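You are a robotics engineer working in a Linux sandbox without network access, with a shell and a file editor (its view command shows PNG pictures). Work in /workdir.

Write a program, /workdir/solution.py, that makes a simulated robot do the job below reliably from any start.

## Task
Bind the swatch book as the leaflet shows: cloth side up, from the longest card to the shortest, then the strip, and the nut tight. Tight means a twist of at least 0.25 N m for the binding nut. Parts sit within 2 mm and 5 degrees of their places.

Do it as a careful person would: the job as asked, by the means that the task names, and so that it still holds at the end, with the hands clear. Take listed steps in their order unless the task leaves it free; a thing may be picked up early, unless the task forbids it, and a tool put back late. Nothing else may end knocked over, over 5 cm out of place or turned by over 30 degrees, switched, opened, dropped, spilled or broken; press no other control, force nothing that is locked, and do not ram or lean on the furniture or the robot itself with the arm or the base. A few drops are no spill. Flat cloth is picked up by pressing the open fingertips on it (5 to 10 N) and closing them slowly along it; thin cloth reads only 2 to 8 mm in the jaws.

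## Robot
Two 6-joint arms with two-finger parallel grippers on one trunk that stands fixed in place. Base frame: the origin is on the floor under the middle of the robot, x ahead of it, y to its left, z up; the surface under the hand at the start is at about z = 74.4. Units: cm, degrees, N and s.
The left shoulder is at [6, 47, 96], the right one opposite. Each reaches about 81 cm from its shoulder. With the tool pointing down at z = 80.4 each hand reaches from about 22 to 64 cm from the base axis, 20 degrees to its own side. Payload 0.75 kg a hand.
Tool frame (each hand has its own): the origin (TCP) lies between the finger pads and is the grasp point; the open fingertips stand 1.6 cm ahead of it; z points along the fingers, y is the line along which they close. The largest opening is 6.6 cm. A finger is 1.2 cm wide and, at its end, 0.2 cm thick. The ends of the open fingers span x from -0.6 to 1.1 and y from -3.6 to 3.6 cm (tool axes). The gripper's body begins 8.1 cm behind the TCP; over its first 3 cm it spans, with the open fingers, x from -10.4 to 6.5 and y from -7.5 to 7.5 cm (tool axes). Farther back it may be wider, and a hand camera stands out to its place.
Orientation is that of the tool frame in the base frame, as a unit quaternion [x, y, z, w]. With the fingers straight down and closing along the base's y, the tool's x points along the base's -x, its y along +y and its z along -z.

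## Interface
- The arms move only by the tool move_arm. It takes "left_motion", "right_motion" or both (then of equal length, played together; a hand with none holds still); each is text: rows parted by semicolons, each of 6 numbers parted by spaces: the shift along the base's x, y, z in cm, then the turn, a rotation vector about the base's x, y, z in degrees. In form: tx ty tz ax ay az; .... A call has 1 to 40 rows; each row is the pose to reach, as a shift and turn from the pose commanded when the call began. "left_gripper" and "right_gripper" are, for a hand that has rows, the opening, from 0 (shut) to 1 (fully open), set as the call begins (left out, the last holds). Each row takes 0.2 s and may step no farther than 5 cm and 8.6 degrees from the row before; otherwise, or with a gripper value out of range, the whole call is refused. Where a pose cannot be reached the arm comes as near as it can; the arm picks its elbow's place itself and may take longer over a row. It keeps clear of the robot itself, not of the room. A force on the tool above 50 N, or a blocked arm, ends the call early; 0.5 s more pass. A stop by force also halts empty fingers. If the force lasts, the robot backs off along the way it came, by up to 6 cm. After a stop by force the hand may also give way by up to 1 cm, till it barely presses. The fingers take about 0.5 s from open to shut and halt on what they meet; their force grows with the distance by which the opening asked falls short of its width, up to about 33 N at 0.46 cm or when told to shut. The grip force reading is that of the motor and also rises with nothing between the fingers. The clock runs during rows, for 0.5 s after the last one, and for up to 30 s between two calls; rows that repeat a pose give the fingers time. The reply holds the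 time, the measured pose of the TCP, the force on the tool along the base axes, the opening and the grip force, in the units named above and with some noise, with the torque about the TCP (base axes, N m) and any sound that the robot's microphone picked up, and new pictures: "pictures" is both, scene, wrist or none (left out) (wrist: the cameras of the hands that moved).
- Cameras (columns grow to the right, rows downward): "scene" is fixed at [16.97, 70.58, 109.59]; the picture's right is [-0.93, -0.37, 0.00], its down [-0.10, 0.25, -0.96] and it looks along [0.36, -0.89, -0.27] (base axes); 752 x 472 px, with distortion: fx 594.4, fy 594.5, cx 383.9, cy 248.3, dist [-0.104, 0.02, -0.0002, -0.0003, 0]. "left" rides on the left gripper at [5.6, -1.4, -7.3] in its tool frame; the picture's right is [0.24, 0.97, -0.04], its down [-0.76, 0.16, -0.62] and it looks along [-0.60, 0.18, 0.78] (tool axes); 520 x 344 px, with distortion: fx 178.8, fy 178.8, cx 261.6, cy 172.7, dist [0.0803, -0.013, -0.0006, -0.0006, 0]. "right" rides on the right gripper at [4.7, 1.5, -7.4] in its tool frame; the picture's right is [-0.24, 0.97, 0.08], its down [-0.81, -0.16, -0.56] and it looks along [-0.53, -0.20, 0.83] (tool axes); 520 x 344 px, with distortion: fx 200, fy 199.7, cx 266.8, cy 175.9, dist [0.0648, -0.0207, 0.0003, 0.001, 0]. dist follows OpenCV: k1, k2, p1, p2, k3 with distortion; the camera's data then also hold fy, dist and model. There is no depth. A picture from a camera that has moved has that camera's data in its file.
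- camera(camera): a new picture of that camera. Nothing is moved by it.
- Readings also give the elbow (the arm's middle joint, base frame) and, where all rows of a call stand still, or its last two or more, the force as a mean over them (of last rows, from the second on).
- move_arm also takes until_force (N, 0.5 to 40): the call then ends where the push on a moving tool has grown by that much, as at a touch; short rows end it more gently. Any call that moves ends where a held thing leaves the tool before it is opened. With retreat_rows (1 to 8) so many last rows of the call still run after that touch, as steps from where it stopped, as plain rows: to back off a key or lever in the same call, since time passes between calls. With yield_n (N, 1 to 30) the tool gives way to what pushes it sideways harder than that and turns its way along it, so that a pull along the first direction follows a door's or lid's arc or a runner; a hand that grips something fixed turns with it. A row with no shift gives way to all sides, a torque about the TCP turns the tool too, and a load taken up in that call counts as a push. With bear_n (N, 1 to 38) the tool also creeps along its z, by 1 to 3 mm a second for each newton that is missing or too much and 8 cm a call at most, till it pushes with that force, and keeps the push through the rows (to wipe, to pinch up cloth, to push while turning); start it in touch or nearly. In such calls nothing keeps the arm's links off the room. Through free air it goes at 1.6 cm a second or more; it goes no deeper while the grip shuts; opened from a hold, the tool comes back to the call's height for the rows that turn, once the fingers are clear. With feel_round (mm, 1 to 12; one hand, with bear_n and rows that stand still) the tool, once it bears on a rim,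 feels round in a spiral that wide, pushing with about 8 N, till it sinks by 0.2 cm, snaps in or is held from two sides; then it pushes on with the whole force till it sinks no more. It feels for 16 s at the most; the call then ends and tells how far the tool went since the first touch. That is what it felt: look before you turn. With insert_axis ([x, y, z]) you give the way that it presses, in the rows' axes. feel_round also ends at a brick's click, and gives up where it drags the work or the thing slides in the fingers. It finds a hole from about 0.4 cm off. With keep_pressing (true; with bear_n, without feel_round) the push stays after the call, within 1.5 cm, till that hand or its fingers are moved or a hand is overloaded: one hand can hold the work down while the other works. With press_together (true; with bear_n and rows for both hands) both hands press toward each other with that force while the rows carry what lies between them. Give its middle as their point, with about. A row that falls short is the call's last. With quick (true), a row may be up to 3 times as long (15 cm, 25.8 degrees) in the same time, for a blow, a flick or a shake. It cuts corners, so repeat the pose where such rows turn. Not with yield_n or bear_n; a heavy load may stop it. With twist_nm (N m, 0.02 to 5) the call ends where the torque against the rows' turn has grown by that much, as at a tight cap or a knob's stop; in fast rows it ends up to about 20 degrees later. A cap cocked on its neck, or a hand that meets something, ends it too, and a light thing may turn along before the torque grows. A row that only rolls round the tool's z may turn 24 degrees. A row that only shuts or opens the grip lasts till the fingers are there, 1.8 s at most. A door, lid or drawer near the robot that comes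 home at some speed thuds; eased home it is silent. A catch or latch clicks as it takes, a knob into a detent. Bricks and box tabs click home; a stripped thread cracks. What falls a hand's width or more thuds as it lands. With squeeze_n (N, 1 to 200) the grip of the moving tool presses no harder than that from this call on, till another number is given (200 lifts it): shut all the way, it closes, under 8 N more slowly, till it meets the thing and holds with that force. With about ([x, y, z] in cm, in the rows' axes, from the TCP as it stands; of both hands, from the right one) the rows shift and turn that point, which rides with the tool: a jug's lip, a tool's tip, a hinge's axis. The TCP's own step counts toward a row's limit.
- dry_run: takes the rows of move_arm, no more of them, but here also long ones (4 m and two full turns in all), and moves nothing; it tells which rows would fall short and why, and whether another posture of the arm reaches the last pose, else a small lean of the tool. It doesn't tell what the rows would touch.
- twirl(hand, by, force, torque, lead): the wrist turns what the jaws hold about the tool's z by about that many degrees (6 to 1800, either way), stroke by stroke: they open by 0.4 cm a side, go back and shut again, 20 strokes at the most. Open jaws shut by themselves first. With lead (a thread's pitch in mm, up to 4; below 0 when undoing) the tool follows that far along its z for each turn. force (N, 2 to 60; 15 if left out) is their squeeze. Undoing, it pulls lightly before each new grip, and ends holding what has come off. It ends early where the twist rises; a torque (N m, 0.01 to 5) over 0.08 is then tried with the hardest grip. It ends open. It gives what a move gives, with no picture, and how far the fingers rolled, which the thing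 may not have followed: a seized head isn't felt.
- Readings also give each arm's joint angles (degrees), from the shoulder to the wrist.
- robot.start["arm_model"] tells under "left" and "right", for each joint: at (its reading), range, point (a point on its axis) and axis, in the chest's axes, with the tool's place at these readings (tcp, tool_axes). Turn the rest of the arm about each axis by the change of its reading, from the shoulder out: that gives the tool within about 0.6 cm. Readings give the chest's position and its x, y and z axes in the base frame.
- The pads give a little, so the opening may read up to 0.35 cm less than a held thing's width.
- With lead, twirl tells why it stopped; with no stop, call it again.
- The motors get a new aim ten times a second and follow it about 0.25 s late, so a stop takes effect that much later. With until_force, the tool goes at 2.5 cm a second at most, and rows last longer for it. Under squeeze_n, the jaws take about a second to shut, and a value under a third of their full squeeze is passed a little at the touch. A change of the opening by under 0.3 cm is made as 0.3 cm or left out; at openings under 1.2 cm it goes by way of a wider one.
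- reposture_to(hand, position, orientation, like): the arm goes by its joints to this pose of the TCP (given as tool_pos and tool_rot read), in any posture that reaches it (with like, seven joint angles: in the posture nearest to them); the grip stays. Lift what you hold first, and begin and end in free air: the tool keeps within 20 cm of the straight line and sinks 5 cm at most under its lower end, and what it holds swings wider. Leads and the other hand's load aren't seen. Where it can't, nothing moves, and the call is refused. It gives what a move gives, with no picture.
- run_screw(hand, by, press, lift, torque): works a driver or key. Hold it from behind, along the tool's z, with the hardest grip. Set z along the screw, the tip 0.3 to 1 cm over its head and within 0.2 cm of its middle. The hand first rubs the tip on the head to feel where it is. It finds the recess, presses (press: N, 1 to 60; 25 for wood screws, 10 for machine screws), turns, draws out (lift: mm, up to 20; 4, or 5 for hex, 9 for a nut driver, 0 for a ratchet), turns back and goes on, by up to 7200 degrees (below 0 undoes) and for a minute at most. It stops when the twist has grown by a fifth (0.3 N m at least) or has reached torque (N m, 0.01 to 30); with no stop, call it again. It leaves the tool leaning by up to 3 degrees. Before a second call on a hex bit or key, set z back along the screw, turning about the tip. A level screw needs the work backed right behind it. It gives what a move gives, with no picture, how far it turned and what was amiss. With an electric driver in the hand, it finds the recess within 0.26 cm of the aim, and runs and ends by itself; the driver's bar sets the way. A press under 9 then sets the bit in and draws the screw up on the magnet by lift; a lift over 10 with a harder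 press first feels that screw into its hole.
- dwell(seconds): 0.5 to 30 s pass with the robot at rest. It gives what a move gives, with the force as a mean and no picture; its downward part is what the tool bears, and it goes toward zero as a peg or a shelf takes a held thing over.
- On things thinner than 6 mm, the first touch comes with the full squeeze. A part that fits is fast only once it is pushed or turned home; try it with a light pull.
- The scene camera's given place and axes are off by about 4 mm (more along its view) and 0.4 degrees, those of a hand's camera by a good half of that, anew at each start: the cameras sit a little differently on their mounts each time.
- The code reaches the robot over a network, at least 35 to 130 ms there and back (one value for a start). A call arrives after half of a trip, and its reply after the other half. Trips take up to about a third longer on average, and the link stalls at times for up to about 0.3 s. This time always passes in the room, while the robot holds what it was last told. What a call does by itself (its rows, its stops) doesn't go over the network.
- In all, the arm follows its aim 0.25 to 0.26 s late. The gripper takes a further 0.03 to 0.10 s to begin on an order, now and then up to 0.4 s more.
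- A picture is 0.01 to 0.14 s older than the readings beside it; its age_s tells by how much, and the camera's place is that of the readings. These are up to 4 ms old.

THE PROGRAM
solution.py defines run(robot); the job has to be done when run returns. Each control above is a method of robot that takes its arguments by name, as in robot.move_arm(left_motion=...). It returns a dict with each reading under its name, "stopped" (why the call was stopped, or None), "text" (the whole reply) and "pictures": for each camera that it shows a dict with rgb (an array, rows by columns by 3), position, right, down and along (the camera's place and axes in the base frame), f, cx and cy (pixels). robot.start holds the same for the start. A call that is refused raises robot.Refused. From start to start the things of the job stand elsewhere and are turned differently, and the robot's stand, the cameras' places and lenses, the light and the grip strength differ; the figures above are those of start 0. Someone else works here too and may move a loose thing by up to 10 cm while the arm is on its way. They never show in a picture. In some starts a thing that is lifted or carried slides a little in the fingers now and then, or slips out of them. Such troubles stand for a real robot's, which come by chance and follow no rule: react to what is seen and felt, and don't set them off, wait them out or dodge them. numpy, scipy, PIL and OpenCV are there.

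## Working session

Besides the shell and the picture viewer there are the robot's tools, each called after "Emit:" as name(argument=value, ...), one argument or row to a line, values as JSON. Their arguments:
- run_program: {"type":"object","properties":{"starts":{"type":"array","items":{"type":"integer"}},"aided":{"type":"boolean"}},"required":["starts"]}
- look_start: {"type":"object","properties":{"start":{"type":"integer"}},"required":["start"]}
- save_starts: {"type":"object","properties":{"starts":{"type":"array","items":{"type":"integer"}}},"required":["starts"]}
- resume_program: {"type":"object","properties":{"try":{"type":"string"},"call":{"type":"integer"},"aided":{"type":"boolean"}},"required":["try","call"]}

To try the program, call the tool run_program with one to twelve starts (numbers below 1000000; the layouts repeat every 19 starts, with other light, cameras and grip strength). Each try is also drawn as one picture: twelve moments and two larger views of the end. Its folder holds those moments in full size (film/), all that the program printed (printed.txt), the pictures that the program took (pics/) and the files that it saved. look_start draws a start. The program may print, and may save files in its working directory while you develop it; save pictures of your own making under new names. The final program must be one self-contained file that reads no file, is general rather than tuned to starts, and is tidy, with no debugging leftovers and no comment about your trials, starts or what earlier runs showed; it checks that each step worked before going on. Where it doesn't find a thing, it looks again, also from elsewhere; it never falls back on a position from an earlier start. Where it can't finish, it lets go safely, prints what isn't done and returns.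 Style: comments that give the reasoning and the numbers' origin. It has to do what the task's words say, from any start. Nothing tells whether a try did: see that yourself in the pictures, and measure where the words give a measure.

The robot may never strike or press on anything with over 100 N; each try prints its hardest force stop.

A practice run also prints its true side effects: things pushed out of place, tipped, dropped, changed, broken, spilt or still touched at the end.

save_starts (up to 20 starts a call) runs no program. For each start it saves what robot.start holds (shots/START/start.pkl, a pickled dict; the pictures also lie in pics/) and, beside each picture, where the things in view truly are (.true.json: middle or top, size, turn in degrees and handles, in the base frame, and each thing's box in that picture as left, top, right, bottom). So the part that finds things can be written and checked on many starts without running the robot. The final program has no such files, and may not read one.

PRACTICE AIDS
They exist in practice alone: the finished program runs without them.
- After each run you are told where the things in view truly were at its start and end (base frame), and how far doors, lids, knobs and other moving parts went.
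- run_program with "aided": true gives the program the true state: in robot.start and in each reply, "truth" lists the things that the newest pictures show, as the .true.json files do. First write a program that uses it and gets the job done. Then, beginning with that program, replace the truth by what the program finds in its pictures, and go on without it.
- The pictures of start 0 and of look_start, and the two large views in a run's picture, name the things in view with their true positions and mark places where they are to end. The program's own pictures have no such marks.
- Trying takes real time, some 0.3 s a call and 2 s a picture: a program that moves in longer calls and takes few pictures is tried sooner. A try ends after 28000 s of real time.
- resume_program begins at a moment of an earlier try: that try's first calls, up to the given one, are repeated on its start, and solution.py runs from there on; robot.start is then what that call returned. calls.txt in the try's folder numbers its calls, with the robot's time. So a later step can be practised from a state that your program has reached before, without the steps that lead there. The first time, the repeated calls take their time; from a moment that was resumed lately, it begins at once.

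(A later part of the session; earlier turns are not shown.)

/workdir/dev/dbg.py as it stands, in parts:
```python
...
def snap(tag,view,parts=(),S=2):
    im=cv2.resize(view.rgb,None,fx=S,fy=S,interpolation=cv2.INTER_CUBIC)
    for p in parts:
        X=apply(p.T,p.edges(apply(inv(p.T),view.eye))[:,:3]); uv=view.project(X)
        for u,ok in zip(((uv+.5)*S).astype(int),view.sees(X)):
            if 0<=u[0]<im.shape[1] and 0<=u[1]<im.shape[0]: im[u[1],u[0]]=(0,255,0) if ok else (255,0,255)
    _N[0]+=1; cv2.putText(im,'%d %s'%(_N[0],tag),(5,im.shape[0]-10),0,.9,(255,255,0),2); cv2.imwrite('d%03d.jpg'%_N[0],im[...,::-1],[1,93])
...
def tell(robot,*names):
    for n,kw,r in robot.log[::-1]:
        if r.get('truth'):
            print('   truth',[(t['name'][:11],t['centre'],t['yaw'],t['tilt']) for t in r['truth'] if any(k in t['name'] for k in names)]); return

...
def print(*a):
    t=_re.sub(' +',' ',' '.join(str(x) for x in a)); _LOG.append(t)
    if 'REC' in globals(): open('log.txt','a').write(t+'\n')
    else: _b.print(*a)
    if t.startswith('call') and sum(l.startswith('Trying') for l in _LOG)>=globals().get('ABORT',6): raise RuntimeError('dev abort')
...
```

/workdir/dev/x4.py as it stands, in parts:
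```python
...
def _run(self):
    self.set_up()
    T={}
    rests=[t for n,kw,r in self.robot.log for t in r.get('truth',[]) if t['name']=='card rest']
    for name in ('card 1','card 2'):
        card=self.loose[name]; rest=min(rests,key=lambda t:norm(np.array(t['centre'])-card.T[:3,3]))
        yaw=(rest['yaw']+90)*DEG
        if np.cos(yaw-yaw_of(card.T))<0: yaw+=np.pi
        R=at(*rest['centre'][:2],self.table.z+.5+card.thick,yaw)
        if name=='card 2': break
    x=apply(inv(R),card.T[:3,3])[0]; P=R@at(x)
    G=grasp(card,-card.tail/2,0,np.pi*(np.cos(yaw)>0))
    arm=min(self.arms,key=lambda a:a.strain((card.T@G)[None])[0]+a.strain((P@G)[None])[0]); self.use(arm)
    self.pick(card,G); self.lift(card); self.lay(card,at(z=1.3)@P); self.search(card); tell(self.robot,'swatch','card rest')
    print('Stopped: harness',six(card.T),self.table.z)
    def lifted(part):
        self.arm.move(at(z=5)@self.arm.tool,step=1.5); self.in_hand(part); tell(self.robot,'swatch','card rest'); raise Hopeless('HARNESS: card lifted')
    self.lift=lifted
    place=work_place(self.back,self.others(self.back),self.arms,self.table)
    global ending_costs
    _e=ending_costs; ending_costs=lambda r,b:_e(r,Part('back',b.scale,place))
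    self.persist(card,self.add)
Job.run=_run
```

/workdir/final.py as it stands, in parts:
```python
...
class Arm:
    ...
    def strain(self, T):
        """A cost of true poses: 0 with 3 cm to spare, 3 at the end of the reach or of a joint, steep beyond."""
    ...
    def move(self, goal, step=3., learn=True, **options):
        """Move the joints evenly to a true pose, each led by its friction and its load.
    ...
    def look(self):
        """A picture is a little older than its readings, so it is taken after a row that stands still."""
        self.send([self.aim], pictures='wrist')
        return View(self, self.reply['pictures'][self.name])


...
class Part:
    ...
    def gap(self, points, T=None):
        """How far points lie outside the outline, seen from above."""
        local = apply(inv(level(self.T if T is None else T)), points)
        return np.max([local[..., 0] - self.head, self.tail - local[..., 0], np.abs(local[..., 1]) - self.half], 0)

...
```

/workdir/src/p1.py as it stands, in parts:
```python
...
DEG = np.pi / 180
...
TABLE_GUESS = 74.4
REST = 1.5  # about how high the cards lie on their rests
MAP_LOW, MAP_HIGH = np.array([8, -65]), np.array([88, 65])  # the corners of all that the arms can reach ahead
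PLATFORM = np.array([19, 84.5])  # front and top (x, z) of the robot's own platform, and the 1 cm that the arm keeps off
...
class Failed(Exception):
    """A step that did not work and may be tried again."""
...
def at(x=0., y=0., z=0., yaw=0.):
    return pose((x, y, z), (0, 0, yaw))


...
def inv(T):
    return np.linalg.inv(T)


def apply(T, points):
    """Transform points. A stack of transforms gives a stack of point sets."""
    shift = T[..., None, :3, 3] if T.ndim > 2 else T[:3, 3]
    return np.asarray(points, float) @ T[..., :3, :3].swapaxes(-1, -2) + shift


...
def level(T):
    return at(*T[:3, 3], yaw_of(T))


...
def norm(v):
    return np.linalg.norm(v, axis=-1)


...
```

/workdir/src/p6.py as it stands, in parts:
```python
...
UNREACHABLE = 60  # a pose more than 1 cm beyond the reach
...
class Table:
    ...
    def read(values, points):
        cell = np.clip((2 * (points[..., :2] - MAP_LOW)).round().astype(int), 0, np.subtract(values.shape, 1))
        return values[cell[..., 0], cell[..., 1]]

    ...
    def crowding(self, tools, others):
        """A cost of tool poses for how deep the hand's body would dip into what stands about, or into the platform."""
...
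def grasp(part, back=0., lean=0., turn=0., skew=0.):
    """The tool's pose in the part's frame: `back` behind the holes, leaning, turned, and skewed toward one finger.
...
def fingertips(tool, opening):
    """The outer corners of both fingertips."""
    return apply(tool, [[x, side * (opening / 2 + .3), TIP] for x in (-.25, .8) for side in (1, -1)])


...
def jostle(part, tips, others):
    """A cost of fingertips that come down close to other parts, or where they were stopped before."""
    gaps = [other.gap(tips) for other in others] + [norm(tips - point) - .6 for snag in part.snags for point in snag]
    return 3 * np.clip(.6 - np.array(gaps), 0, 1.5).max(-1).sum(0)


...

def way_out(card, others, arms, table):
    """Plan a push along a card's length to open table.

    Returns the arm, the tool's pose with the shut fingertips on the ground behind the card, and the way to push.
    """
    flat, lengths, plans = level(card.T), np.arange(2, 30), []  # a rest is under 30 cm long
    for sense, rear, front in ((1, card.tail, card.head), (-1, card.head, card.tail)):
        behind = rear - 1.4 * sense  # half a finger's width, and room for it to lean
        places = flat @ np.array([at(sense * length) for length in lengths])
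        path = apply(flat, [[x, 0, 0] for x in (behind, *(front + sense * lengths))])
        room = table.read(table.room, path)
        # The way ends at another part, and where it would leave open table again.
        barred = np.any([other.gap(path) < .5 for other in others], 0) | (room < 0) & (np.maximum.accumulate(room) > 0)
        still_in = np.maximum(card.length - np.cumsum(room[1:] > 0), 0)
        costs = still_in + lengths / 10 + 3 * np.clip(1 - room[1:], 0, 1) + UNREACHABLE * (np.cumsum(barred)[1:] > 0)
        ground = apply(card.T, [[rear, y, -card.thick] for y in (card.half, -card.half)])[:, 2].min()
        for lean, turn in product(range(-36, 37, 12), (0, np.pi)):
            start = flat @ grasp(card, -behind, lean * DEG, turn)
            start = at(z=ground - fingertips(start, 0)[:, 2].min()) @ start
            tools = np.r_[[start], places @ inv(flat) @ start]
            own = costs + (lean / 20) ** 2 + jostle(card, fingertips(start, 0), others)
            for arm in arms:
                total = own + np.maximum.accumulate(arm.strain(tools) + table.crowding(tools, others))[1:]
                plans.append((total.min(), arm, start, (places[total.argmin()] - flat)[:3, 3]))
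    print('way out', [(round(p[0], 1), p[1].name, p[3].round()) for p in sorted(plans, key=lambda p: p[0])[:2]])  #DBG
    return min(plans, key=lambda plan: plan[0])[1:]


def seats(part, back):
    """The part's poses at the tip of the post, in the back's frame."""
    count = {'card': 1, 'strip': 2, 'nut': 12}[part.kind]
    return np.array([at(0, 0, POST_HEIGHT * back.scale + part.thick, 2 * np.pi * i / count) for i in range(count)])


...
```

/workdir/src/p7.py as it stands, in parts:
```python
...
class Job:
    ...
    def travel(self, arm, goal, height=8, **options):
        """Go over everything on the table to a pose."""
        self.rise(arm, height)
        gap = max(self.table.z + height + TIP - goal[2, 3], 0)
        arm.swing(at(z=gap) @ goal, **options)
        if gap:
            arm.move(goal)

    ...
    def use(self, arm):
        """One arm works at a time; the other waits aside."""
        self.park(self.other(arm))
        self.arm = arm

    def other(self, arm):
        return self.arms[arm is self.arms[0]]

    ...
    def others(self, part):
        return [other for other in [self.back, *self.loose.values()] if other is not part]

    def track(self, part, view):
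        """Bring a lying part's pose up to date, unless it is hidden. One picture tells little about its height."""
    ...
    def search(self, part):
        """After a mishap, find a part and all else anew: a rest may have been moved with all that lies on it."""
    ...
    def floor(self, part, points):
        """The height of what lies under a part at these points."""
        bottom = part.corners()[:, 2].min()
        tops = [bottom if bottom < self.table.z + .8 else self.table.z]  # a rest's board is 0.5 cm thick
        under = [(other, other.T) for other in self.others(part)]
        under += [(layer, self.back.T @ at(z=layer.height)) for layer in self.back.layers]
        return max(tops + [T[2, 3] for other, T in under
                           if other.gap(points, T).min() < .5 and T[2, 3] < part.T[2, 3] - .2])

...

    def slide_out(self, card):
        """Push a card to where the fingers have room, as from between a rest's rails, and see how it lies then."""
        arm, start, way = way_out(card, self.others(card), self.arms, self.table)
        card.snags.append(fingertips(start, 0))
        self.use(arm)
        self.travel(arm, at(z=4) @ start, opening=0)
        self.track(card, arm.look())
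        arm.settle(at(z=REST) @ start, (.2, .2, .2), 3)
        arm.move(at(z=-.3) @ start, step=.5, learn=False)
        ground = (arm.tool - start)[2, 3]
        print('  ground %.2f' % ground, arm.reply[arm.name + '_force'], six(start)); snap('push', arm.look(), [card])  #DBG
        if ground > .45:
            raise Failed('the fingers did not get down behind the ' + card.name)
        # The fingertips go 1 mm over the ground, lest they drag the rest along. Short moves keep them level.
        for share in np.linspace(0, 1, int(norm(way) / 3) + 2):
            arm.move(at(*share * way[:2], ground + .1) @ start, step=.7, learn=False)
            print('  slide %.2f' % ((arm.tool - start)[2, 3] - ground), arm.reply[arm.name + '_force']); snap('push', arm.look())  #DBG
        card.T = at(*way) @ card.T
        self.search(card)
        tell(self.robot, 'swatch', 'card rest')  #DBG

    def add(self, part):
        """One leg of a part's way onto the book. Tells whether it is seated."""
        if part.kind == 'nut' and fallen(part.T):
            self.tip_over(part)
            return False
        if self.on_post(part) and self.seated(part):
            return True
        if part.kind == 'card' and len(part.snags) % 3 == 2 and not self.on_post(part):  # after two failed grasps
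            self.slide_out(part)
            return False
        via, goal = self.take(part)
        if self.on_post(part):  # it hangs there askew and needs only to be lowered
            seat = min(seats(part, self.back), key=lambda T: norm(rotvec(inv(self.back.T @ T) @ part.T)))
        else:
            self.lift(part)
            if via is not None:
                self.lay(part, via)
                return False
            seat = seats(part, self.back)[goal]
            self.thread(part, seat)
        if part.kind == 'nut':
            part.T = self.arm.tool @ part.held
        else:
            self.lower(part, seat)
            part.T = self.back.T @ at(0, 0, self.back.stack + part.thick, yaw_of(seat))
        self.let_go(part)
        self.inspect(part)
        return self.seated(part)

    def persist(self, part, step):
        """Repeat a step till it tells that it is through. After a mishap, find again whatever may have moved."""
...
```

```bash
cd /workdir; cp -r src v/src_054; python3 - <<'E'
import re
p=open('src/p6.py').read()
a=p.index('def way_out'); b=p.index('def seats')
new='''def way_out(card, others, arms, table):
    """Plan to slide a card along its length to open table.

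    Returns the arm, the tool's pose with the shut fingertips on the card's rear end, and the way to go.
    """
    flat, lengths, plans = level(card.T), np.arange(2, 30), []  # a rest is under 30 cm long
    for sense, rear, front in ((1, card.tail + 1.5, card.head), (-1, -1.5, card.tail)):
        places = flat @ np.array([at(sense * length) for length in lengths])
        path = apply(flat, [[front + sense * length, 0, 0] for length in lengths])
        room = table.read(table.room, path)
        # The way ends at another part, and where it would leave open table again.
        barred = np.any([other.gap(path) < .5 for other in others], 0) | (room < 0) & (np.maximum.accumulate(room) > 0)
        still_in = np.maximum(card.length - np.cumsum(room > 0), 0)
        costs = still_in + lengths / 10 + 3 * np.clip(1 - room, 0, 1) + UNREACHABLE * (np.cumsum(barred) > 0)
        for lean, turn in product(range(-36, 37, 12), (0, np.pi)):
            start = flat @ grasp(card, -rear, lean * DEG, turn)
            start = at(z=apply(card.T, [rear, 0, 0])[2] - fingertips(start, 0)[:, 2].min()) @ start
            tools = np.r_[[start], places @ inv(flat) @ start]
            own = costs + (lean / 20) ** 2 + jostle(card, fingertips(start, 0), others)
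            for arm in arms:
                total = own + np.maximum.accumulate(arm.strain(tools) + table.crowding(tools, others))[1:]
                plans.append((total.min(), arm, start, (places[total.argmin()] - flat)[:3, 3]))
    print('way out', [(round(p[0], 1), p[1].name, p[3].round()) for p in sorted(plans, key=lambda p: p[0])[:2]])  #DBG
    return min(plans, key=lambda plan: plan[0])[1:]


'''
open('src/p6.py','w').write(p[:a]+new+p[b:])
p=open('src/p7.py').read()
a=p.index('    def slide_out'); b=p.index('    def add(')
new='''    def slide_out(self, card):
        """Slide a card to where the fingers have room, as from between a rest's rails, and see how it lies then.

        A hard press would drag the rest along, so the way is first run in the air, to learn what the arm misses.
        """
        arm, start, way = way_out(card, self.others(card), self.arms, self.table)
        card.snags.append(fingertips(start, 0))
        self.use(arm)
        self.travel(arm, at(z=4) @ start, opening=0)
        self.track(card, arm.look())
        path, misses = [at(*share * way) @ start for share in np.linspace(0, 1, int(norm(way) / 1.5) + 2)], []
        for T in path:
            arm.move(at(z=REST) @ T, step=.7, learn=False)
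            misses.append(REST + (T - arm.tool)[2, 3])
        arm.move(at(z=REST) @ start, learn=False)
        # Each aim lies 1.2 mm, or about 3 N, under the last height, but the fingertips stay over the rest's board.
        z, lowest = 0, min(self.table.z + BOARD + card.thick - fingertips(start, 0)[:, 2].min(), 0)
        for T, miss in zip(path, misses):
            arm.move(at(z=z + miss - .12) @ T, step=.7, learn=False)
            z = max((arm.tool - T)[2, 3], lowest)
            print('  slide %.2f miss %.2f' % ((arm.tool - T)[2, 3], miss), arm.reply[arm.name + '_force'])  #DBG
        snap('slid', arm.look())  #DBG
        card.T = at(*way) @ card.T
        self.search(card)
        tell(self.robot, 'swatch', 'card rest')  #DBG

'''
p=p[:a]+new+p[b:]
p=p.replace("tops = [bottom if bottom < self.table.z + .8 else self.table.z]  # a rest's board is 0.5 cm thick","tops = [bottom if bottom < self.table.z + BOARD + .3 else self.table.z]")
open('src/p7.py','w').write(p)
p=open('src/p1.py').read()
p=p.replace("REST = 1.5  # about how high the cards lie on their rests\n","REST, BOARD = 1.5, .5  # about how high the cards lie on the rails of their rests, and the board under those rails\n")
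open('src/p1.py','w').write(p)
x=open('dev/x4.py').read()
x=x.replace("    self.persist(card,self.add)\n","    card.snags=[fingertips(card.T@grasp(card,b),6.6) for b in (.3,2.1)]\n    self.persist(card,self.add)\n")
open('dev/x6.py','w').write(x)
E
sh dev/final.sh; sh dev/mk.sh dev/x6.py; grep -n "def tell" -A8 dev/dbg.py; grep -v '^ track' runs/054_start66/log.txt | cut -c1-400 | head -30
```

```text
undefined set() unused {'_'}
1928 final.py
21:def tell(robot,*names):
22-    for n,kw,r in robot.log[::-1]:
23-        if r.get('truth'):
24-            print('   truth',[(t['name'][:11],t['centre'],t['yaw'],t['tilt']) for t in r['truth'] if any(k in t['name'] for k in names)]); return
25-
26-import builtins as _b, re as _re
27-_LOG=[]
28-def print(*a):
29-    t=_re.sub(' +',' ',' '.join(str(x) for x in a)); _LOG.append(t)
back [(0.18, np.float64(0.926))]
 err [ 0.01 -0.03 -0.05] [1.5, -1.4, 3.3] lack 0.00
 hand [-0.05 0. 0.04 -0. -0.43 0.18] 0.85 5.11
 hand [-0.01 0. 0. 0.34 -0.09 0.03] 0.96 5.11
back []
search back False 0.52
search card 2 False 0.08
search card 5 False 0.06
search strip [ 26.32 -53.06 75.81 10.58 0.81 16.29] 0.69
back []
search back False 0.54
search card 2 False 0.01
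search card 3 False 0.01
search card 5 False 0.01
search strip [ 26.31 -53.05 75.8 9.67 0.46 14.69] 0.64
back []
search back False 0.54
search card 2 False 0.07
search card 3 False 0.05
search card 5 False 0.05
search strip [ 26.3 -52.97 75.93 15.77 -2.19 17.71] 0.56
Stopped: the back is nowhere to be seen. Not done: card 1, card 2, card 3, card 4, card 5, card 6, strip, nut, tightening.
```

View /workdir/runs/054_start66/film.png

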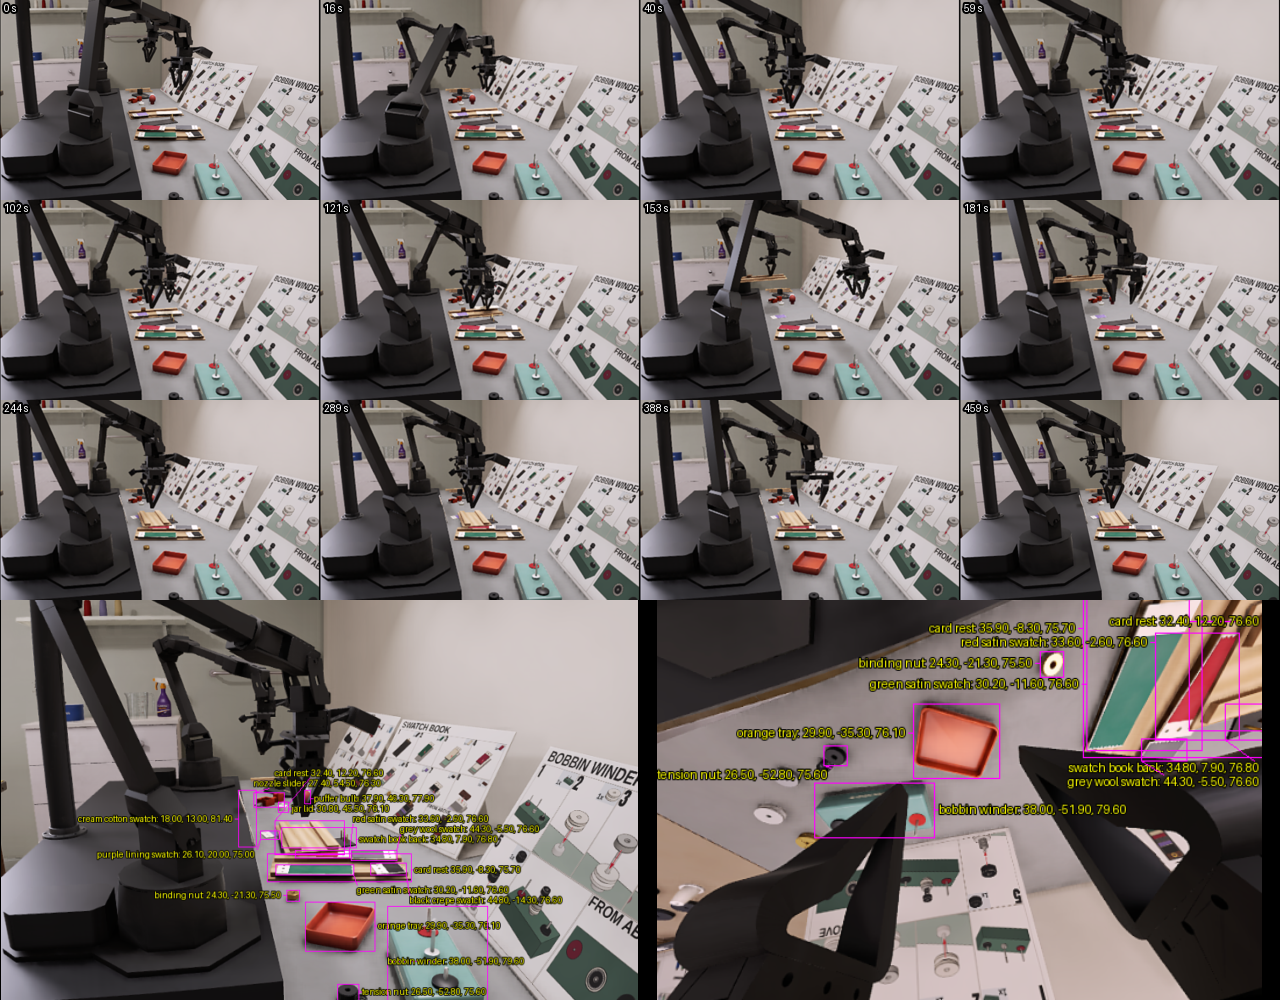

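Emit:
run_program(
  starts=[70,74,62,77],
  aided=true,
)

```text
start 70: the program ran to its end; ended at 409 s after 222 calls; force stops 0; side effects: none; picture: runs/055_start70/film.png
truly, at the start (base frame, cm): swatch book back middle [41.9, -0.2, 76.6], turned 111.0 degrees; green satin swatch middle [53.2, 24.8, 76.3], turned 84.0 degrees; cream cotton swatch middle [43.5, -16.0, 76.3], turned 126.0 degrees; red satin swatch middle [55.2, 14.5, 76.3], turned 85.0 degrees; grey wool swatch middle [39.0, 15.9, 76.3], turned 92.0 degrees; purple lining swatch middle [57.3, -7.5, 76.3], turned 116.0 degrees; black crepe swatch middle [36.8, 25.4, 76.3], turned 102.0 degrees; binding strip middle [59.2, -17.6, 76.6], turned -147.0 degrees; binding nut middle [31.4, -16.5, 75.3], turned -176.0 degrees; card rest middle [51.7, -16.4, 75.4], turned -60.0 degrees; orange tray middle [43.0, -40.1, 75.9], turned -92.0 degrees; card rest middle [47.5, 19.8, 75.4], turned -94.0 degrees; nozzle slider middle [34.7, 41.4, 76.0], turned -84.0 degrees; tension nut middle [38.7, -55.1, 75.3], turned -65.0 degrees; jar lid middle [46.9, 44.7, 75.9], turned -44.0 degrees
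truly, at the end (base frame, cm): swatch book back middle [41.9, -0.2, 76.6], turned 111.0 degrees; green satin swatch middle [53.2, 24.8, 76.3], turned 84.0 degrees; cream cotton swatch middle [57.7, -33.3, 74.8], turned 78.0 degrees; red satin swatch middle [55.2, 14.5, 76.3], turned 85.0 degrees; grey wool swatch middle [39.0, 15.9, 76.3], turned 92.0 degrees; purple lining swatch middle [57.1, -7.6, 76.3], turned 116.0 degrees; black crepe swatch middle [36.8, 25.4, 76.3], turned 102.0 degrees; binding strip middle [59.1, -17.8, 76.6], turned -147.0 degrees; binding nut middle [31.4, -16.5, 75.3], turned -176.0 degrees; nozzle slider middle [34.7, 41.4, 76.0], turned -84.0 degrees; orange tray middle [43.0, -40.1, 75.9], turned -92.0 degrees; chalk jar middle [42.5, 50.4, 77.1], turned -54.0 degrees; jar lid middle [46.9, 44.7, 75.9], turned -44.0 degrees; tension nut middle [38.7, -55.1, 75.3], turned -65.0 degrees; card rest middle [47.5, 19.8, 75.4], turned -94.0 degrees; puffer bulb middle [53.0, 47.8, 77.5], turned -109.0 degrees
VERDICT  green OFF  cream OFF  red OFF  grey OFF  purple OFF  black OFF  strip OFF  nut OFF  [] ['Stopped: harness [ 40.58 -22.85 75.39 -0. -0. -149.98] 74.60035905798384', 'Stopped: HARNESS: card lifted. Not done: card 1, card 2, card 3, card 4, card 5, card 6, strip, nut, tightenin']

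start 74: the program ran to its end; ended at 1343 s after 746 calls; force stops 0; side effects: none; picture: runs/055_start74/film.png
truly, at the start (base frame, cm): swatch book back middle [49.6, 4.2, 76.2], turned -87.0 degrees; green satin swatch middle [57.1, 24.0, 75.8], turned -97.0 degrees; cream cotton swatch middle [43.5, -6.4, 75.8], turned 85.0 degrees; red satin swatch middle [59.4, 15.3, 75.8], turned 91.0 degrees; grey wool swatch middle [43.5, 15.2, 75.8], turned 86.0 degrees; purple lining swatch middle [58.2, -9.0, 75.8], turned 86.0 degrees; black crepe swatch middle [41.4, 24.1, 75.8], turned 76.0 degrees; binding strip middle [51.4, -17.3, 76.0], turned -117.0 degrees; binding nut middle [55.3, -23.6, 74.7], turned 46.0 degrees; card rest middle [48.9, -11.5, 74.8], turned -101.0 degrees; card rest middle [51.7, 19.4, 74.8], turned -89.0 degrees; orange tray middle [47.0, -33.7, 75.3], turned -136.0 degrees; nozzle slider middle [40.5, 44.0, 75.2], turned -47.0 degrees; puffer bulb middle [58.7, 39.6, 76.7], turned -40.0 degrees
truly, at the end (base frame, cm): swatch book back middle [49.6, 5.2, 76.2], turned -92.0 degrees; green satin swatch middle [57.1, 24.0, 75.8], turned -97.0 degrees; cream cotton swatch middle [47.7, -6.8, 75.2], turned 72.0 degrees; red satin swatch middle [59.4, 15.3, 75.8], turned 91.0 degrees; grey wool swatch middle [43.5, 15.2, 75.8], turned 86.0 degrees; purple lining swatch middle [63.4, -7.7, 75.8], turned 78.0 degrees; black crepe swatch middle [41.4, 24.1, 75.8], turned 76.0 degrees; binding strip middle [55.6, -15.1, 76.0], turned -124.0 degrees; binding nut middle [55.3, -23.6, 74.7], turned 46.0 degrees; tension nut middle [31.8, -51.2, 74.7], turned -129.0 degrees; nozzle slider middle [40.5, 44.0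, 75.2], turned -47.0 degrees; orange tray middle [47.0, -33.7, 75.3], turned -136.0 degrees; card rest middle [51.7, 19.4, 74.8], turned -89.0 degrees; jar lid middle [54.8, 45.3, 75.1], turned -147.0 degrees; puffer bulb middle [58.7, 39.6, 76.7], turned -40.0 degrees; bobbin winder middle [51.6, -59.2, 79.3], turned -108.0 degrees
VERDICT  green OFF  cream OFF  red OFF  grey OFF  purple OFF  black OFF  strip OFF  nut OFF  ['the fingers did not get down beside the card 2', 'the fingers did not get down beside the card 2', 'the fingers did not get down beside the card 2', 'the fingers did not get down beside the card 2', 'the fingers did not get down beside the card 2'] ['Stopped: harness [ 36.79 -9.14 75.41 -1.13 -16.67 168.69] 73.86701966533761', 'Stopped: dev abort. Not done: card 1, card 2, card 3, card 4, card 5, card 6, strip, nut, tightening.']

start 62: the program ran to its end; ended at 1289 s after 711 calls; force stops 0; side effects: none; picture: runs/055_start62/film.png
truly, at the start (base frame, cm): swatch book back middle [43.4, -12.8, 76.7], turned -75.0 degrees; green satin swatch middle [55.2, 8.8, 76.2], turned 57.0 degrees; cream cotton swatch middle [41.6, -25.0, 76.2], turned -104.0 degrees; red satin swatch middle [50.9, 0.5, 76.2], turned -127.0 degrees; grey wool swatch middle [39.8, 10.1, 76.2], turned -138.0 degrees; purple lining swatch middle [57.0, -26.4, 76.2], turned 94.0 degrees; black crepe swatch middle [43.4, 18.8, 76.2], turned -138.0 degrees; binding strip middle [52.2, -34.2, 76.4], turned -152.0 degrees; binding nut middle [30.2, -24.0, 75.2], turned -13.0 degrees; card rest middle [48.0, -30.0, 75.2], turned -96.0 degrees; card rest middle [48.6, 8.7, 75.2], turned -130.0 degrees; orange tray middle [37.8, -52.5, 75.7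], turned -107.0 degrees; jar lid middle [48.0, 26.3, 75.7], turned -108.0 degrees; nozzle slider middle [43.5, 34.9, 75.8], turned -95.0 degrees
truly, at the end (base frame, cm): swatch book back middle [43.4, -12.8, 76.7], turned -75.0 degrees; green satin swatch middle [55.2, 8.8, 76.2], turned 57.0 degrees; cream cotton swatch middle [44.4, -27.0, 75.7], turned -100.0 degrees; red satin swatch middle [50.9, 0.5, 76.2], turned -127.0 degrees; grey wool swatch middle [39.8, 10.1, 76.2], turned -138.0 degrees; purple lining swatch middle [61.5, -25.4, 76.2], turned 91.0 degrees; black crepe swatch middle [43.4, 18.8, 76.2], turned -138.0 degrees; binding strip middle [56.2, -32.9, 76.4], turned -155.0 degrees; binding nut middle [30.2, -24.0, 75.2], turned -13.0 degrees; nozzle slider middle [43.5, 34.9, 75.8], turned -95.0 degrees; orange tray middle [37.8, -52.5, 75.7], turned -107.0 degrees; jar lid middle [48.0, 26.3, 75.7], turned -108.0 degrees; card rest middle [52.2, -28.6, 75.2], turned -99.0 degrees; tension nut middle [30.0, -65.9, 75.3], turned -52.0 degrees; chalk jar middle [58.2, 35.1, 76.9], turned -111.0 degrees; card rest middle [48.6, 8.7, 75.2], turned -130.0 degrees
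VERDICT  green OFF  cream OFF  red OFF  grey OFF  purple OFF  black OFF  strip OFF  nut OFF  ['the fingers did not get down beside the card 2', 'the fingers did not get down beside the card 2', 'the fingers did not get down beside the card 2', 'the fingers did not get down beside the card 2', 'stopped in row 4 (right hand): the held thing '] ['Stopped: harness [ 47.12 -30.01 76.14 4.76 2.92 -7.07] 74.34855255109882', 'Stopped: dev abort. Not done: card 1, card 2, card 3, card 4, card 5, card 6, strip, nut, tightening.']

start 77: the program ran to its end; ended at 1233 s after 648 calls; force stops 0; side effects: none; picture: runs/055_start77/film.png
truly, at the start (base frame, cm): swatch book back middle [37.5, -3.2, 75.7], turned 109.0 degrees; green satin swatch middle [49.1, 22.1, 75.5], turned 98.0 degrees; cream cotton swatch middle [39.9, -18.1, 75.5], turned 98.0 degrees; red satin swatch middle [51.3, 14.2, 75.5], turned 98.0 degrees; grey wool swatch middle [35.5, 13.6, 75.5], turned 79.0 degrees; purple lining swatch middle [55.0, -16.1, 75.5], turned 103.0 degrees; black crepe swatch middle [33.3, 22.1, 75.5], turned 76.0 degrees; binding strip middle [51.5, -25.6, 75.7], turned -118.0 degrees; binding nut middle [46.0, -21.3, 74.8], turned 179.0 degrees; card rest middle [47.0, -21.5, 74.5], turned -82.0 degrees; card rest middle [43.8, 17.8, 74.5], turned -89.0 degrees; orange tray middle [45.3, -41.8, 74.8], turned -45.0 degrees; jar lid middle [46.4, 34.8, 74.8], turned -78.0 degrees; nozzle slider middle [33.0, 38.7, 74.9], turned -111.0 degrees; puffer bulb middle [57.2, 36.4, 76.4], turned -124.0 degrees; chalk jar middle [44.0, 47.1, 76.0], turned -59.0 degrees
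truly, at the end (base frame, cm): swatch book back middle [37.5, -3.2, 75.7], turned 109.0 degrees; green satin swatch middle [49.1, 22.1, 75.5], turned 98.0 degrees; cream cotton swatch middle [30.3, -32.6, 73.8], turned 0.0 degrees; red satin swatch middle [51.3, 14.2, 75.5], turned 98.0 degrees; grey wool swatch middle [35.5, 13.6, 75.5], turned 79.0 degrees; purple lining swatch middle [58.8, -13.7, 75.5], turned 102.0 degrees; black crepe swatch middle [33.3, 22.1, 75.5], turned 76.0 degrees; binding strip middle [55.1, -23.2, 75.7], turned -119.0 degrees; binding nut middle [49.7, -18.9, 74.8], turned 174.0 degrees; nozzle slider middle [33.0, 38.7, 74.9], turned -111.0 degrees; jar lid middle [46.4, 34.8, 74.8], turned -78.0 degrees; chalk jar middle [44.0, 47.1, 76.0], turned -59.0 degrees; orange tray middle [45.3, -41.8, 74.8], turned -45.0 degrees; card rest middle [43.8, 17.8, 74.5], turned -89.0 degrees; tension nut middle [29.9, -59.3, 74.4], turned -140.0 degrees; card rest middle [50.8, -18.9, 74.5], turned -84.0 degrees
VERDICT  green OFF  cream OFF  red OFF  grey OFF  purple OFF  black OFF  strip OFF  nut OFF  ['the fingers did not get down beside the card 2', 'the fingers did not get down beside the card 2', 'the fingers did not get down beside the card 2', 'the fingers did not get down beside the card 2'] ['Stopped: harness [ 34.61 -23.02 74.93 8.02 -17.49 -171.71] 73.39199257513515', 'Stopped: HARNESS: card lifted. Not done: card 1, card 2, card 3, card 4, card 5, card 6, strip, nut, tightenin']
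```

```bash
cd /workdir; for s in 70 74 62 77; do echo == $s; sed -n '/Stopped: harness/,/Traceback/p' runs/055_start$s/log.txt | grep -v '^ track\|^ hidden\|^call\|^search' | python3 -c "
import sys,re
sl=[]
for l in sys.stdin:
    l=l.rstrip()
    if l.startswith(' slide'):
        w=l.split(); sl.append(w[1]+'/'+w[-1][:-1]); continue
    if sl: print('  slide',' '.join(sl)); sl=[]
    if l.startswith(' truth'):
        T=eval(l[7:]); print('   ',[(t[0][:4],t[1],t[3]) for t in T if t[0][:4] in('crea','purp')])
    elif not l.startswith('Trying'): print(l[:110])
"; done
```

```text
== 70
Stopped: harness [ 40.58 -22.85 75.39 -0. -0. -149.98] 74.60035905798384
way out [(np.float64(7.5), 'right', array([-9., -5., 0.])), (np.float64(7.9), 'right', array([-9., -5., 0.]))]
  slide -0.14/3.1 -0.12/-4.4 -0.10/-4.8 -0.11/-4.4 -0.10/-4.0 -0.11/-4.3 -0.10/-3.6 -0.09/-4.4
    [('crea', [40.0, -23.5, 75.3], 0), ('purp', [57.1, -7.6, 76.3], 0)]
card 2 leg 1.4 right [-0.6 0. 0.91 -0. 0. 0. ] False call 193
 err [-0.37 0.03 0.01] [-4.6, -3.0, 2.2] lack 0.26
 hand [ 0.01 -0.14 0.01 -0.05 -0.34 -0.91] 0.92 5.15
    [('crea', [40.1, -23.3, 80.3], 0), ('purp', [57.1, -7.6, 76.3], 0)]
Stopped: HARNESS: card lifted. Not done: card 1, card 2, card 3, card 4, card 5, card 6, strip, nut, tightenin
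 hand [ 0.02 -0.01 0.01 0.06 0.01 0.02] 0.89 5.15
== 74
Stopped: harness [ 36.79 -9.14 75.41 -1.13 -16.67 168.69] 73.86701966533761
way out [(np.float64(7.1), 'right', array([27., -5., 0.])), (np.float64(7.7), 'right', array([26., -5., 0.]))]
  slide -0.06/2.9 -0.06/2.8 -0.07/3.9 -0.09/2.8 -0.09/5.1 -0.10/4.9 -0.11/4.4 -0.14/3.2 -0.11/4.1 -0.12/3.8 -0.12/4.5 -0.12/4.1 -0.13/3.5 -0.17/3.9 -0.27/3.2 -0.36/3.5 -0.42/4.2 -0.42/3.0 -0.51/4.0
    [('crea', [46.7, -10.4, 75.2], 12), ('purp', [60.8, -9.2, 75.8], 0)]
card 2 leg 8.1 right [-0.6 0. 0.89 -0. 0. 0. ] False call 218
 err [-0.27 0.61 -1.25] [-5.9, -5.8, 19.6] lack 0.19
    [('crea', [47.0, -10.0, 75.2], 12), ('purp', [61.1, -9.0, 75.8], 0)]
card 2 leg 12.5 right [-2.73 0. 0.89 -0. 0. 0. ] [ 41. -21. 74.19 0. 0. 60. ] call 288
 err [-0.32 0.67 -1.28] [-4.5, -5.7, 20.8] lack 0.25
    [('crea', [47.5, -9.8, 75.2], 12), ('purp', [61.6, -8.8, 75.8], 0)]
way out [(np.float64(8.8), 'right', array([-9., 2., 0.])), (np.float64(8.8), 'right', array([-9., 2., 0.]))]
  slide -0.10/5.6 -0.06/-4.5 -0.09/-4.4 -0.09/-4.8 -0.07/-4.5 -0.09/-4.0 -0.10/-4.7 -0.11/-4.4
    [('crea', [46.3, -9.4, 75.2], 11), ('purp', [61.4, -8.6, 75.8], 0)]
card 2 leg 7.3 right [-0.6 0. 0.89 -0. 0. 0. ] False call 438
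 err [-0.25 0.73 -1.23] [-4.0, -4.1, 21.4] lack 0.29
    [('crea', [46.9, -8.8, 75.2], 11), ('purp', [62.0, -8.3, 75.8], 0)]
card 2 leg 11.6 right [-0.49 0. 0.92 -0. 6. 0. ] False call 508
 err [-0.4 0.85 -1.18] [-1.8, -0.2, 18.3] lack 0.34
    [('crea', [47.5, -8.3, 75.2], 11), ('purp', [62.5, -8.2, 75.8], 0)]
way out [(np.float64(11.0), 'right', array([-9., 2., 0.])), (np.float64(11.5), 'right', array([-9., 2., 0.]))]
  slide 0.23/2.1 0.20/-4.3 0.13/-4.9 0.05/-5.1 -0.04/-4.8 -0.04/-4.4 -0.05/-4.0 -0.10/-4.5
    [('crea', [46.4, -8.0, 75.2], 11), ('purp', [62.2, -8.0, 75.8], 0)]
card 2 leg 7.4 right [-0.6 0. 0.89 -0. 0. 0. ] False call 658
 err [-0.36 0.75 -1.27] [0.7, 0.6, 19.1] lack 0.29
    [('crea', [47.1, -7.4, 75.2], 11), ('purp', [62.8, -7.8, 75.8], 0)]
card 2 leg 9.4 right [-0.49 0. 0.92 -0. 6. 0. ] False call 728
 err [-0.44 0.86 -1.22] [-3.6, -4.2, 18.3] lack 0.34
    [('crea', [47.7, -6.8, 75.2], 11), ('purp', [63.4, -7.7, 75.8], 0)]
Traceback (most recent call last):
== 62
Stopped: harness [ 47.12 -30.01 76.14 4.76 2.92 -7.07] 74.34855255109882
way out [(np.float64(12.9), 'right', array([-4., 1., 0.])), (np.float64(12.9), 'right', array([-4., 1., 0.]))]
  slide -0.15/3.2 -0.21/-5.1 -0.30/-4.8 -0.40/-4.0
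    [('crea', [40.8, -29.3, 75.7], 11), ('purp', [57.0, -26.5, 76.2], 0)]
card 2 leg 8.6 right [-12.75 -0. 0.89 -0. -0. 180. ] [ 46. -42. 74.67 0. 0. 120. ] call 188
 err [-0.64 0.69 -1.26] [-9.7, -7.5, 43.3] lack 0.29
    [('crea', [41.7, -28.8, 75.6], 11), ('purp', [57.8, -26.2, 76.2], 0)]
card 2 leg 9.6 right [-13.13 0. 0.93 -0. 12. 0. ] [ 47. -42. 74.67 0. 0. 126. ] call 257
 err [-0.05 -0.06 -0.71] [-0.4, -0.2, 21.8] lack 0.00
    [('crea', [42.0, -28.6, 75.6], 11), ('purp', [58.1, -26.1, 76.2], 0)]
way out [(np.float64(17.7), 'right', array([ 2., -0., 0.])), (np.float64(17.7), 'right', array([ 2., -0., 0.])
  slide 0.03/9.3 0.00/5.7 0.02/5.4
    [('crea', [44.0, -28.5, 75.6], 10), ('purp', [60.0, -25.9, 76.2], 0)]
card 2 leg 8.4 right [-0.6 0. 0.89 -0. 0. 0. ] False call 403
 err [ 0.48 -0.51 -1.27] [-4.2, -1.6, 23.9] lack 0.23
    [('crea', [44.5, -28.3, 75.6], 10), ('purp', [60.5, -25.8, 76.2], 0)]
card 2 leg 9.2 right [-12.54 -0. 0.8 18.82 -0. 179.01] [ 46. -41. 74.67 0. 0. 120. ] call 479
 err [ 0.05 0.46 -1.32] [-0.2, -4.8, 39.6] lack 0.38
    [('crea', [44.9, -28.0, 75.6], 10), ('purp', [60.9, -25.7, 76.2], 0)]
way out [(np.float64(11.9), 'right', array([-4., 1., 0.])), (np.float64(11.9), 'right', array([-4., 1., 0.]))]
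  slide -0.01/3.8 -0.01/-3.5 -0.00/-4.9 -0.01/-4.5
    [('crea', [43.6, -27.7, 75.6], 10), ('purp', [60.7, -25.6, 76.2], 0)]
card 2 leg 10.8 right [-12.44 -0. 0.75 28.16 -0. 177.78] [ 46. -41. 74.67 0. 0. 120. ] call 620
 err [ 0.05 0.15 -0.42] [-0.3, -1.4, 16.0] lack 0.42
    [('crea', [44.0, -27.1, 75.7], 11), ('purp', [61.1, -25.5, 76.2], 0)]
card 2 leg 8.2 right [-0.6 0. 0.89 -0. 0. 0. ] False call 689
 err [ 0.12 -0.26 -1.08] [-3.8, -0.2, 22.9] lack 0.16
    [('crea', [44.3, -27.0, 75.7], 11), ('purp', [61.4, -25.4, 76.2], 0)]
Traceback (most recent call last):
== 77
Stopped: harness [ 34.61 -23.02 74.93 8.02 -17.49 -171.71] 73.39199257513515
way out [(np.float64(13.2), 'right', array([-7., -1., 0.])), (np.float64(13.3), 'right', array([-7., -1., 0.])
  slide -0.05/3.3 -0.13/-4.7 -0.24/-5.2 -0.35/-4.9 -0.50/-4.6 -0.71/-5.6
    [('crea', [40.1, -22.2, 75.1], 7), ('purp', [55.1, -16.0, 75.5], 0)]
card 2 leg 10.1 right [-0.6 0. 0.9 -0. 0. 0. ] False call 194
 err [-1. 0.54 -1.32] [-4.8, -2.9, 31.1] lack 0.14
    [('crea', [41.1, -21.6, 75.1], 7), ('purp', [56.1, -15.4, 75.5], 0)]
card 2 leg 11.4 right [-0.6 0. 0.9 -0. 0. 0. ] False call 263
 err [-0.84 0.43 -1.31] [-5.5, -3.5, 32.6] lack 0.15
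    [('crea', [41.8, -21.1, 75.1], 7), ('purp', [56.8, -15.0, 75.5], 0)]
way out [(np.float64(12.2), 'right', array([-8., -1., 0.])), (np.float64(12.3), 'right', array([-8., -1., 0.])
  slide 0.02/6.0 -0.09/-5.2 -0.21/-5.3 -0.26/-4.6 -0.35/-5.5 -0.54/-4.6 -0.68/-4.7
    [('crea', [40.6, -21.1, 75.0], 7), ('purp', [56.9, -14.9, 75.5], 0)]
card 2 leg 10.1 right [-0.6 0. 0.9 -0. 0. 0. ] False call 405
 err [-0.98 0.59 -1.35] [-3.2, -2.8, 31.4] lack 0.14
    [('crea', [41.5, -20.5, 75.0], 7), ('purp', [57.9, -14.3, 75.5], 0)]
card 2 leg 9.3 right [-0.6 0. 0.9 -0. 0. 0. ] False call 474
 err [-0.87 0.54 -1.3 ] [-2.7, -2.4, 27.6] lack 0.15
    [('crea', [42.4, -19.9, 75.0], 7), ('purp', [58.8, -13.7, 75.5], 0)]
way out [(np.float64(11.1), 'right', array([-9., -1., 0.])), (np.float64(11.1), 'right', array([-9., -1., 0.])
  slide 0.09/5.4 -0.03/-4.1 -0.18/-4.5 -0.39/-4.6 -0.51/-4.8 -0.65/-5.0 -0.79/-5.8 -0.98/-4.9
    [('crea', [40.7, -20.0, 74.3], 0), ('purp', [58.8, -13.8, 75.5], 0)]
card 2 leg 7.8 right [-0.6 0. 0.9 -0. 0. 0. ] False call 618
 err [-0.05 0.01 0.02] [-5.5, -4.9, 2.8] lack 0.25
 hand [-0.01 -0.14 0.05 -0.13 -0.46 -0.6 ] 0.90 5.39
    [('crea', [40.8, -20.0, 79.1], 0), ('purp', [58.8, -13.7, 75.5], 0)]
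Stopped: HARNESS: card lifted. Not done: card 1, card 2, card 3, card 4, card 5, card 6, strip, nut, tightenin
 hand [ 0.01 -0.01 0.01 -0.16 -0.11 0.04] 0.98 5.39
```

```bash
cd /workdir; cp v/src_054/p6.py src/p6.py; cp v/src_054/p1.py src/p1.py; cp v/src_054/p7.py src/p7.py; python3 - <<'E'
p=open('src/p7.py').read()
a=p.index('    def slide_out'); b=p.index('    def add(')
new='''    def slide_out(self, card):
        """Push a card to where the fingers have room, as from between a rest's rails, and see how it lies then.

        The fingertips must keep 1 mm over the ground: lower they drag the rest along, and higher they miss the card.
        So the way is first run in the air, to learn by how much the arm's height is off at each step.
        """
        arm, start, way = way_out(card, self.others(card), self.arms, self.table)
        card.snags.append(fingertips(start, 0))
        self.use(arm)
        self.travel(arm, at(z=4) @ start, opening=0)
        self.track(card, arm.look())
        path = [at(*share * way) @ start for share in np.linspace(0, 1, int(norm(way) / 1.5) + 2)]
        misses = np.zeros(len(path))
        for height in (2 * REST, .1):
            arm.move(at(z=4) @ start, learn=False)
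            for k, T in enumerate(path):
                arm.move(at(z=height - misses[k]) @ T, step=.7, learn=False)
                misses[k] = (arm.tool - T)[2, 3] - height
                if height < 1: print('  slide %.2f' % misses[k], arm.reply[arm.name + '_force'])  #DBG
                if misses[0] > .7:  # half a rail's height
                    raise Failed('the fingers did not get down behind the ' + card.name)
        snap('slid', arm.look())  #DBG
        card.T = at(*way) @ card.T
        self.search(card)
        tell(self.robot, 'swatch', 'card rest')  #DBG

'''
open('src/p7.py','w').write(p[:a]+new+p[b:])
E
sh dev/final.sh; sh dev/mk.sh dev/x6.py
cat > dev/sl.sh <<'E'
for d in /workdir/runs/$1*; do echo == $d; sed -n '/Stopped: harness/,/Traceback/p' $d/log.txt | grep -v '^ track\|^ hidden\|^call\|^search' | python3 -c "
import sys,re
sl=[]
for l in sys.stdin:
    l=l.rstrip()
    if l.startswith(' slide'):
        w=l.split(); sl.append(w[1]+'/'+w[-1][:-1]); continue
    if sl: print('  slide',' '.join(sl)); sl=[]
    if l.startswith(' truth'):
        T=eval(l[7:]); print('   ',[(t[0][:4],t[1],t[3]) for t in T if t[0][:4] in('crea','purp')])
    elif 'beside' not in l: print(l[:100].replace('np.float64',''))
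"; done
E
```

```text
undefined set() unused {'_'}
1930 final.py
```

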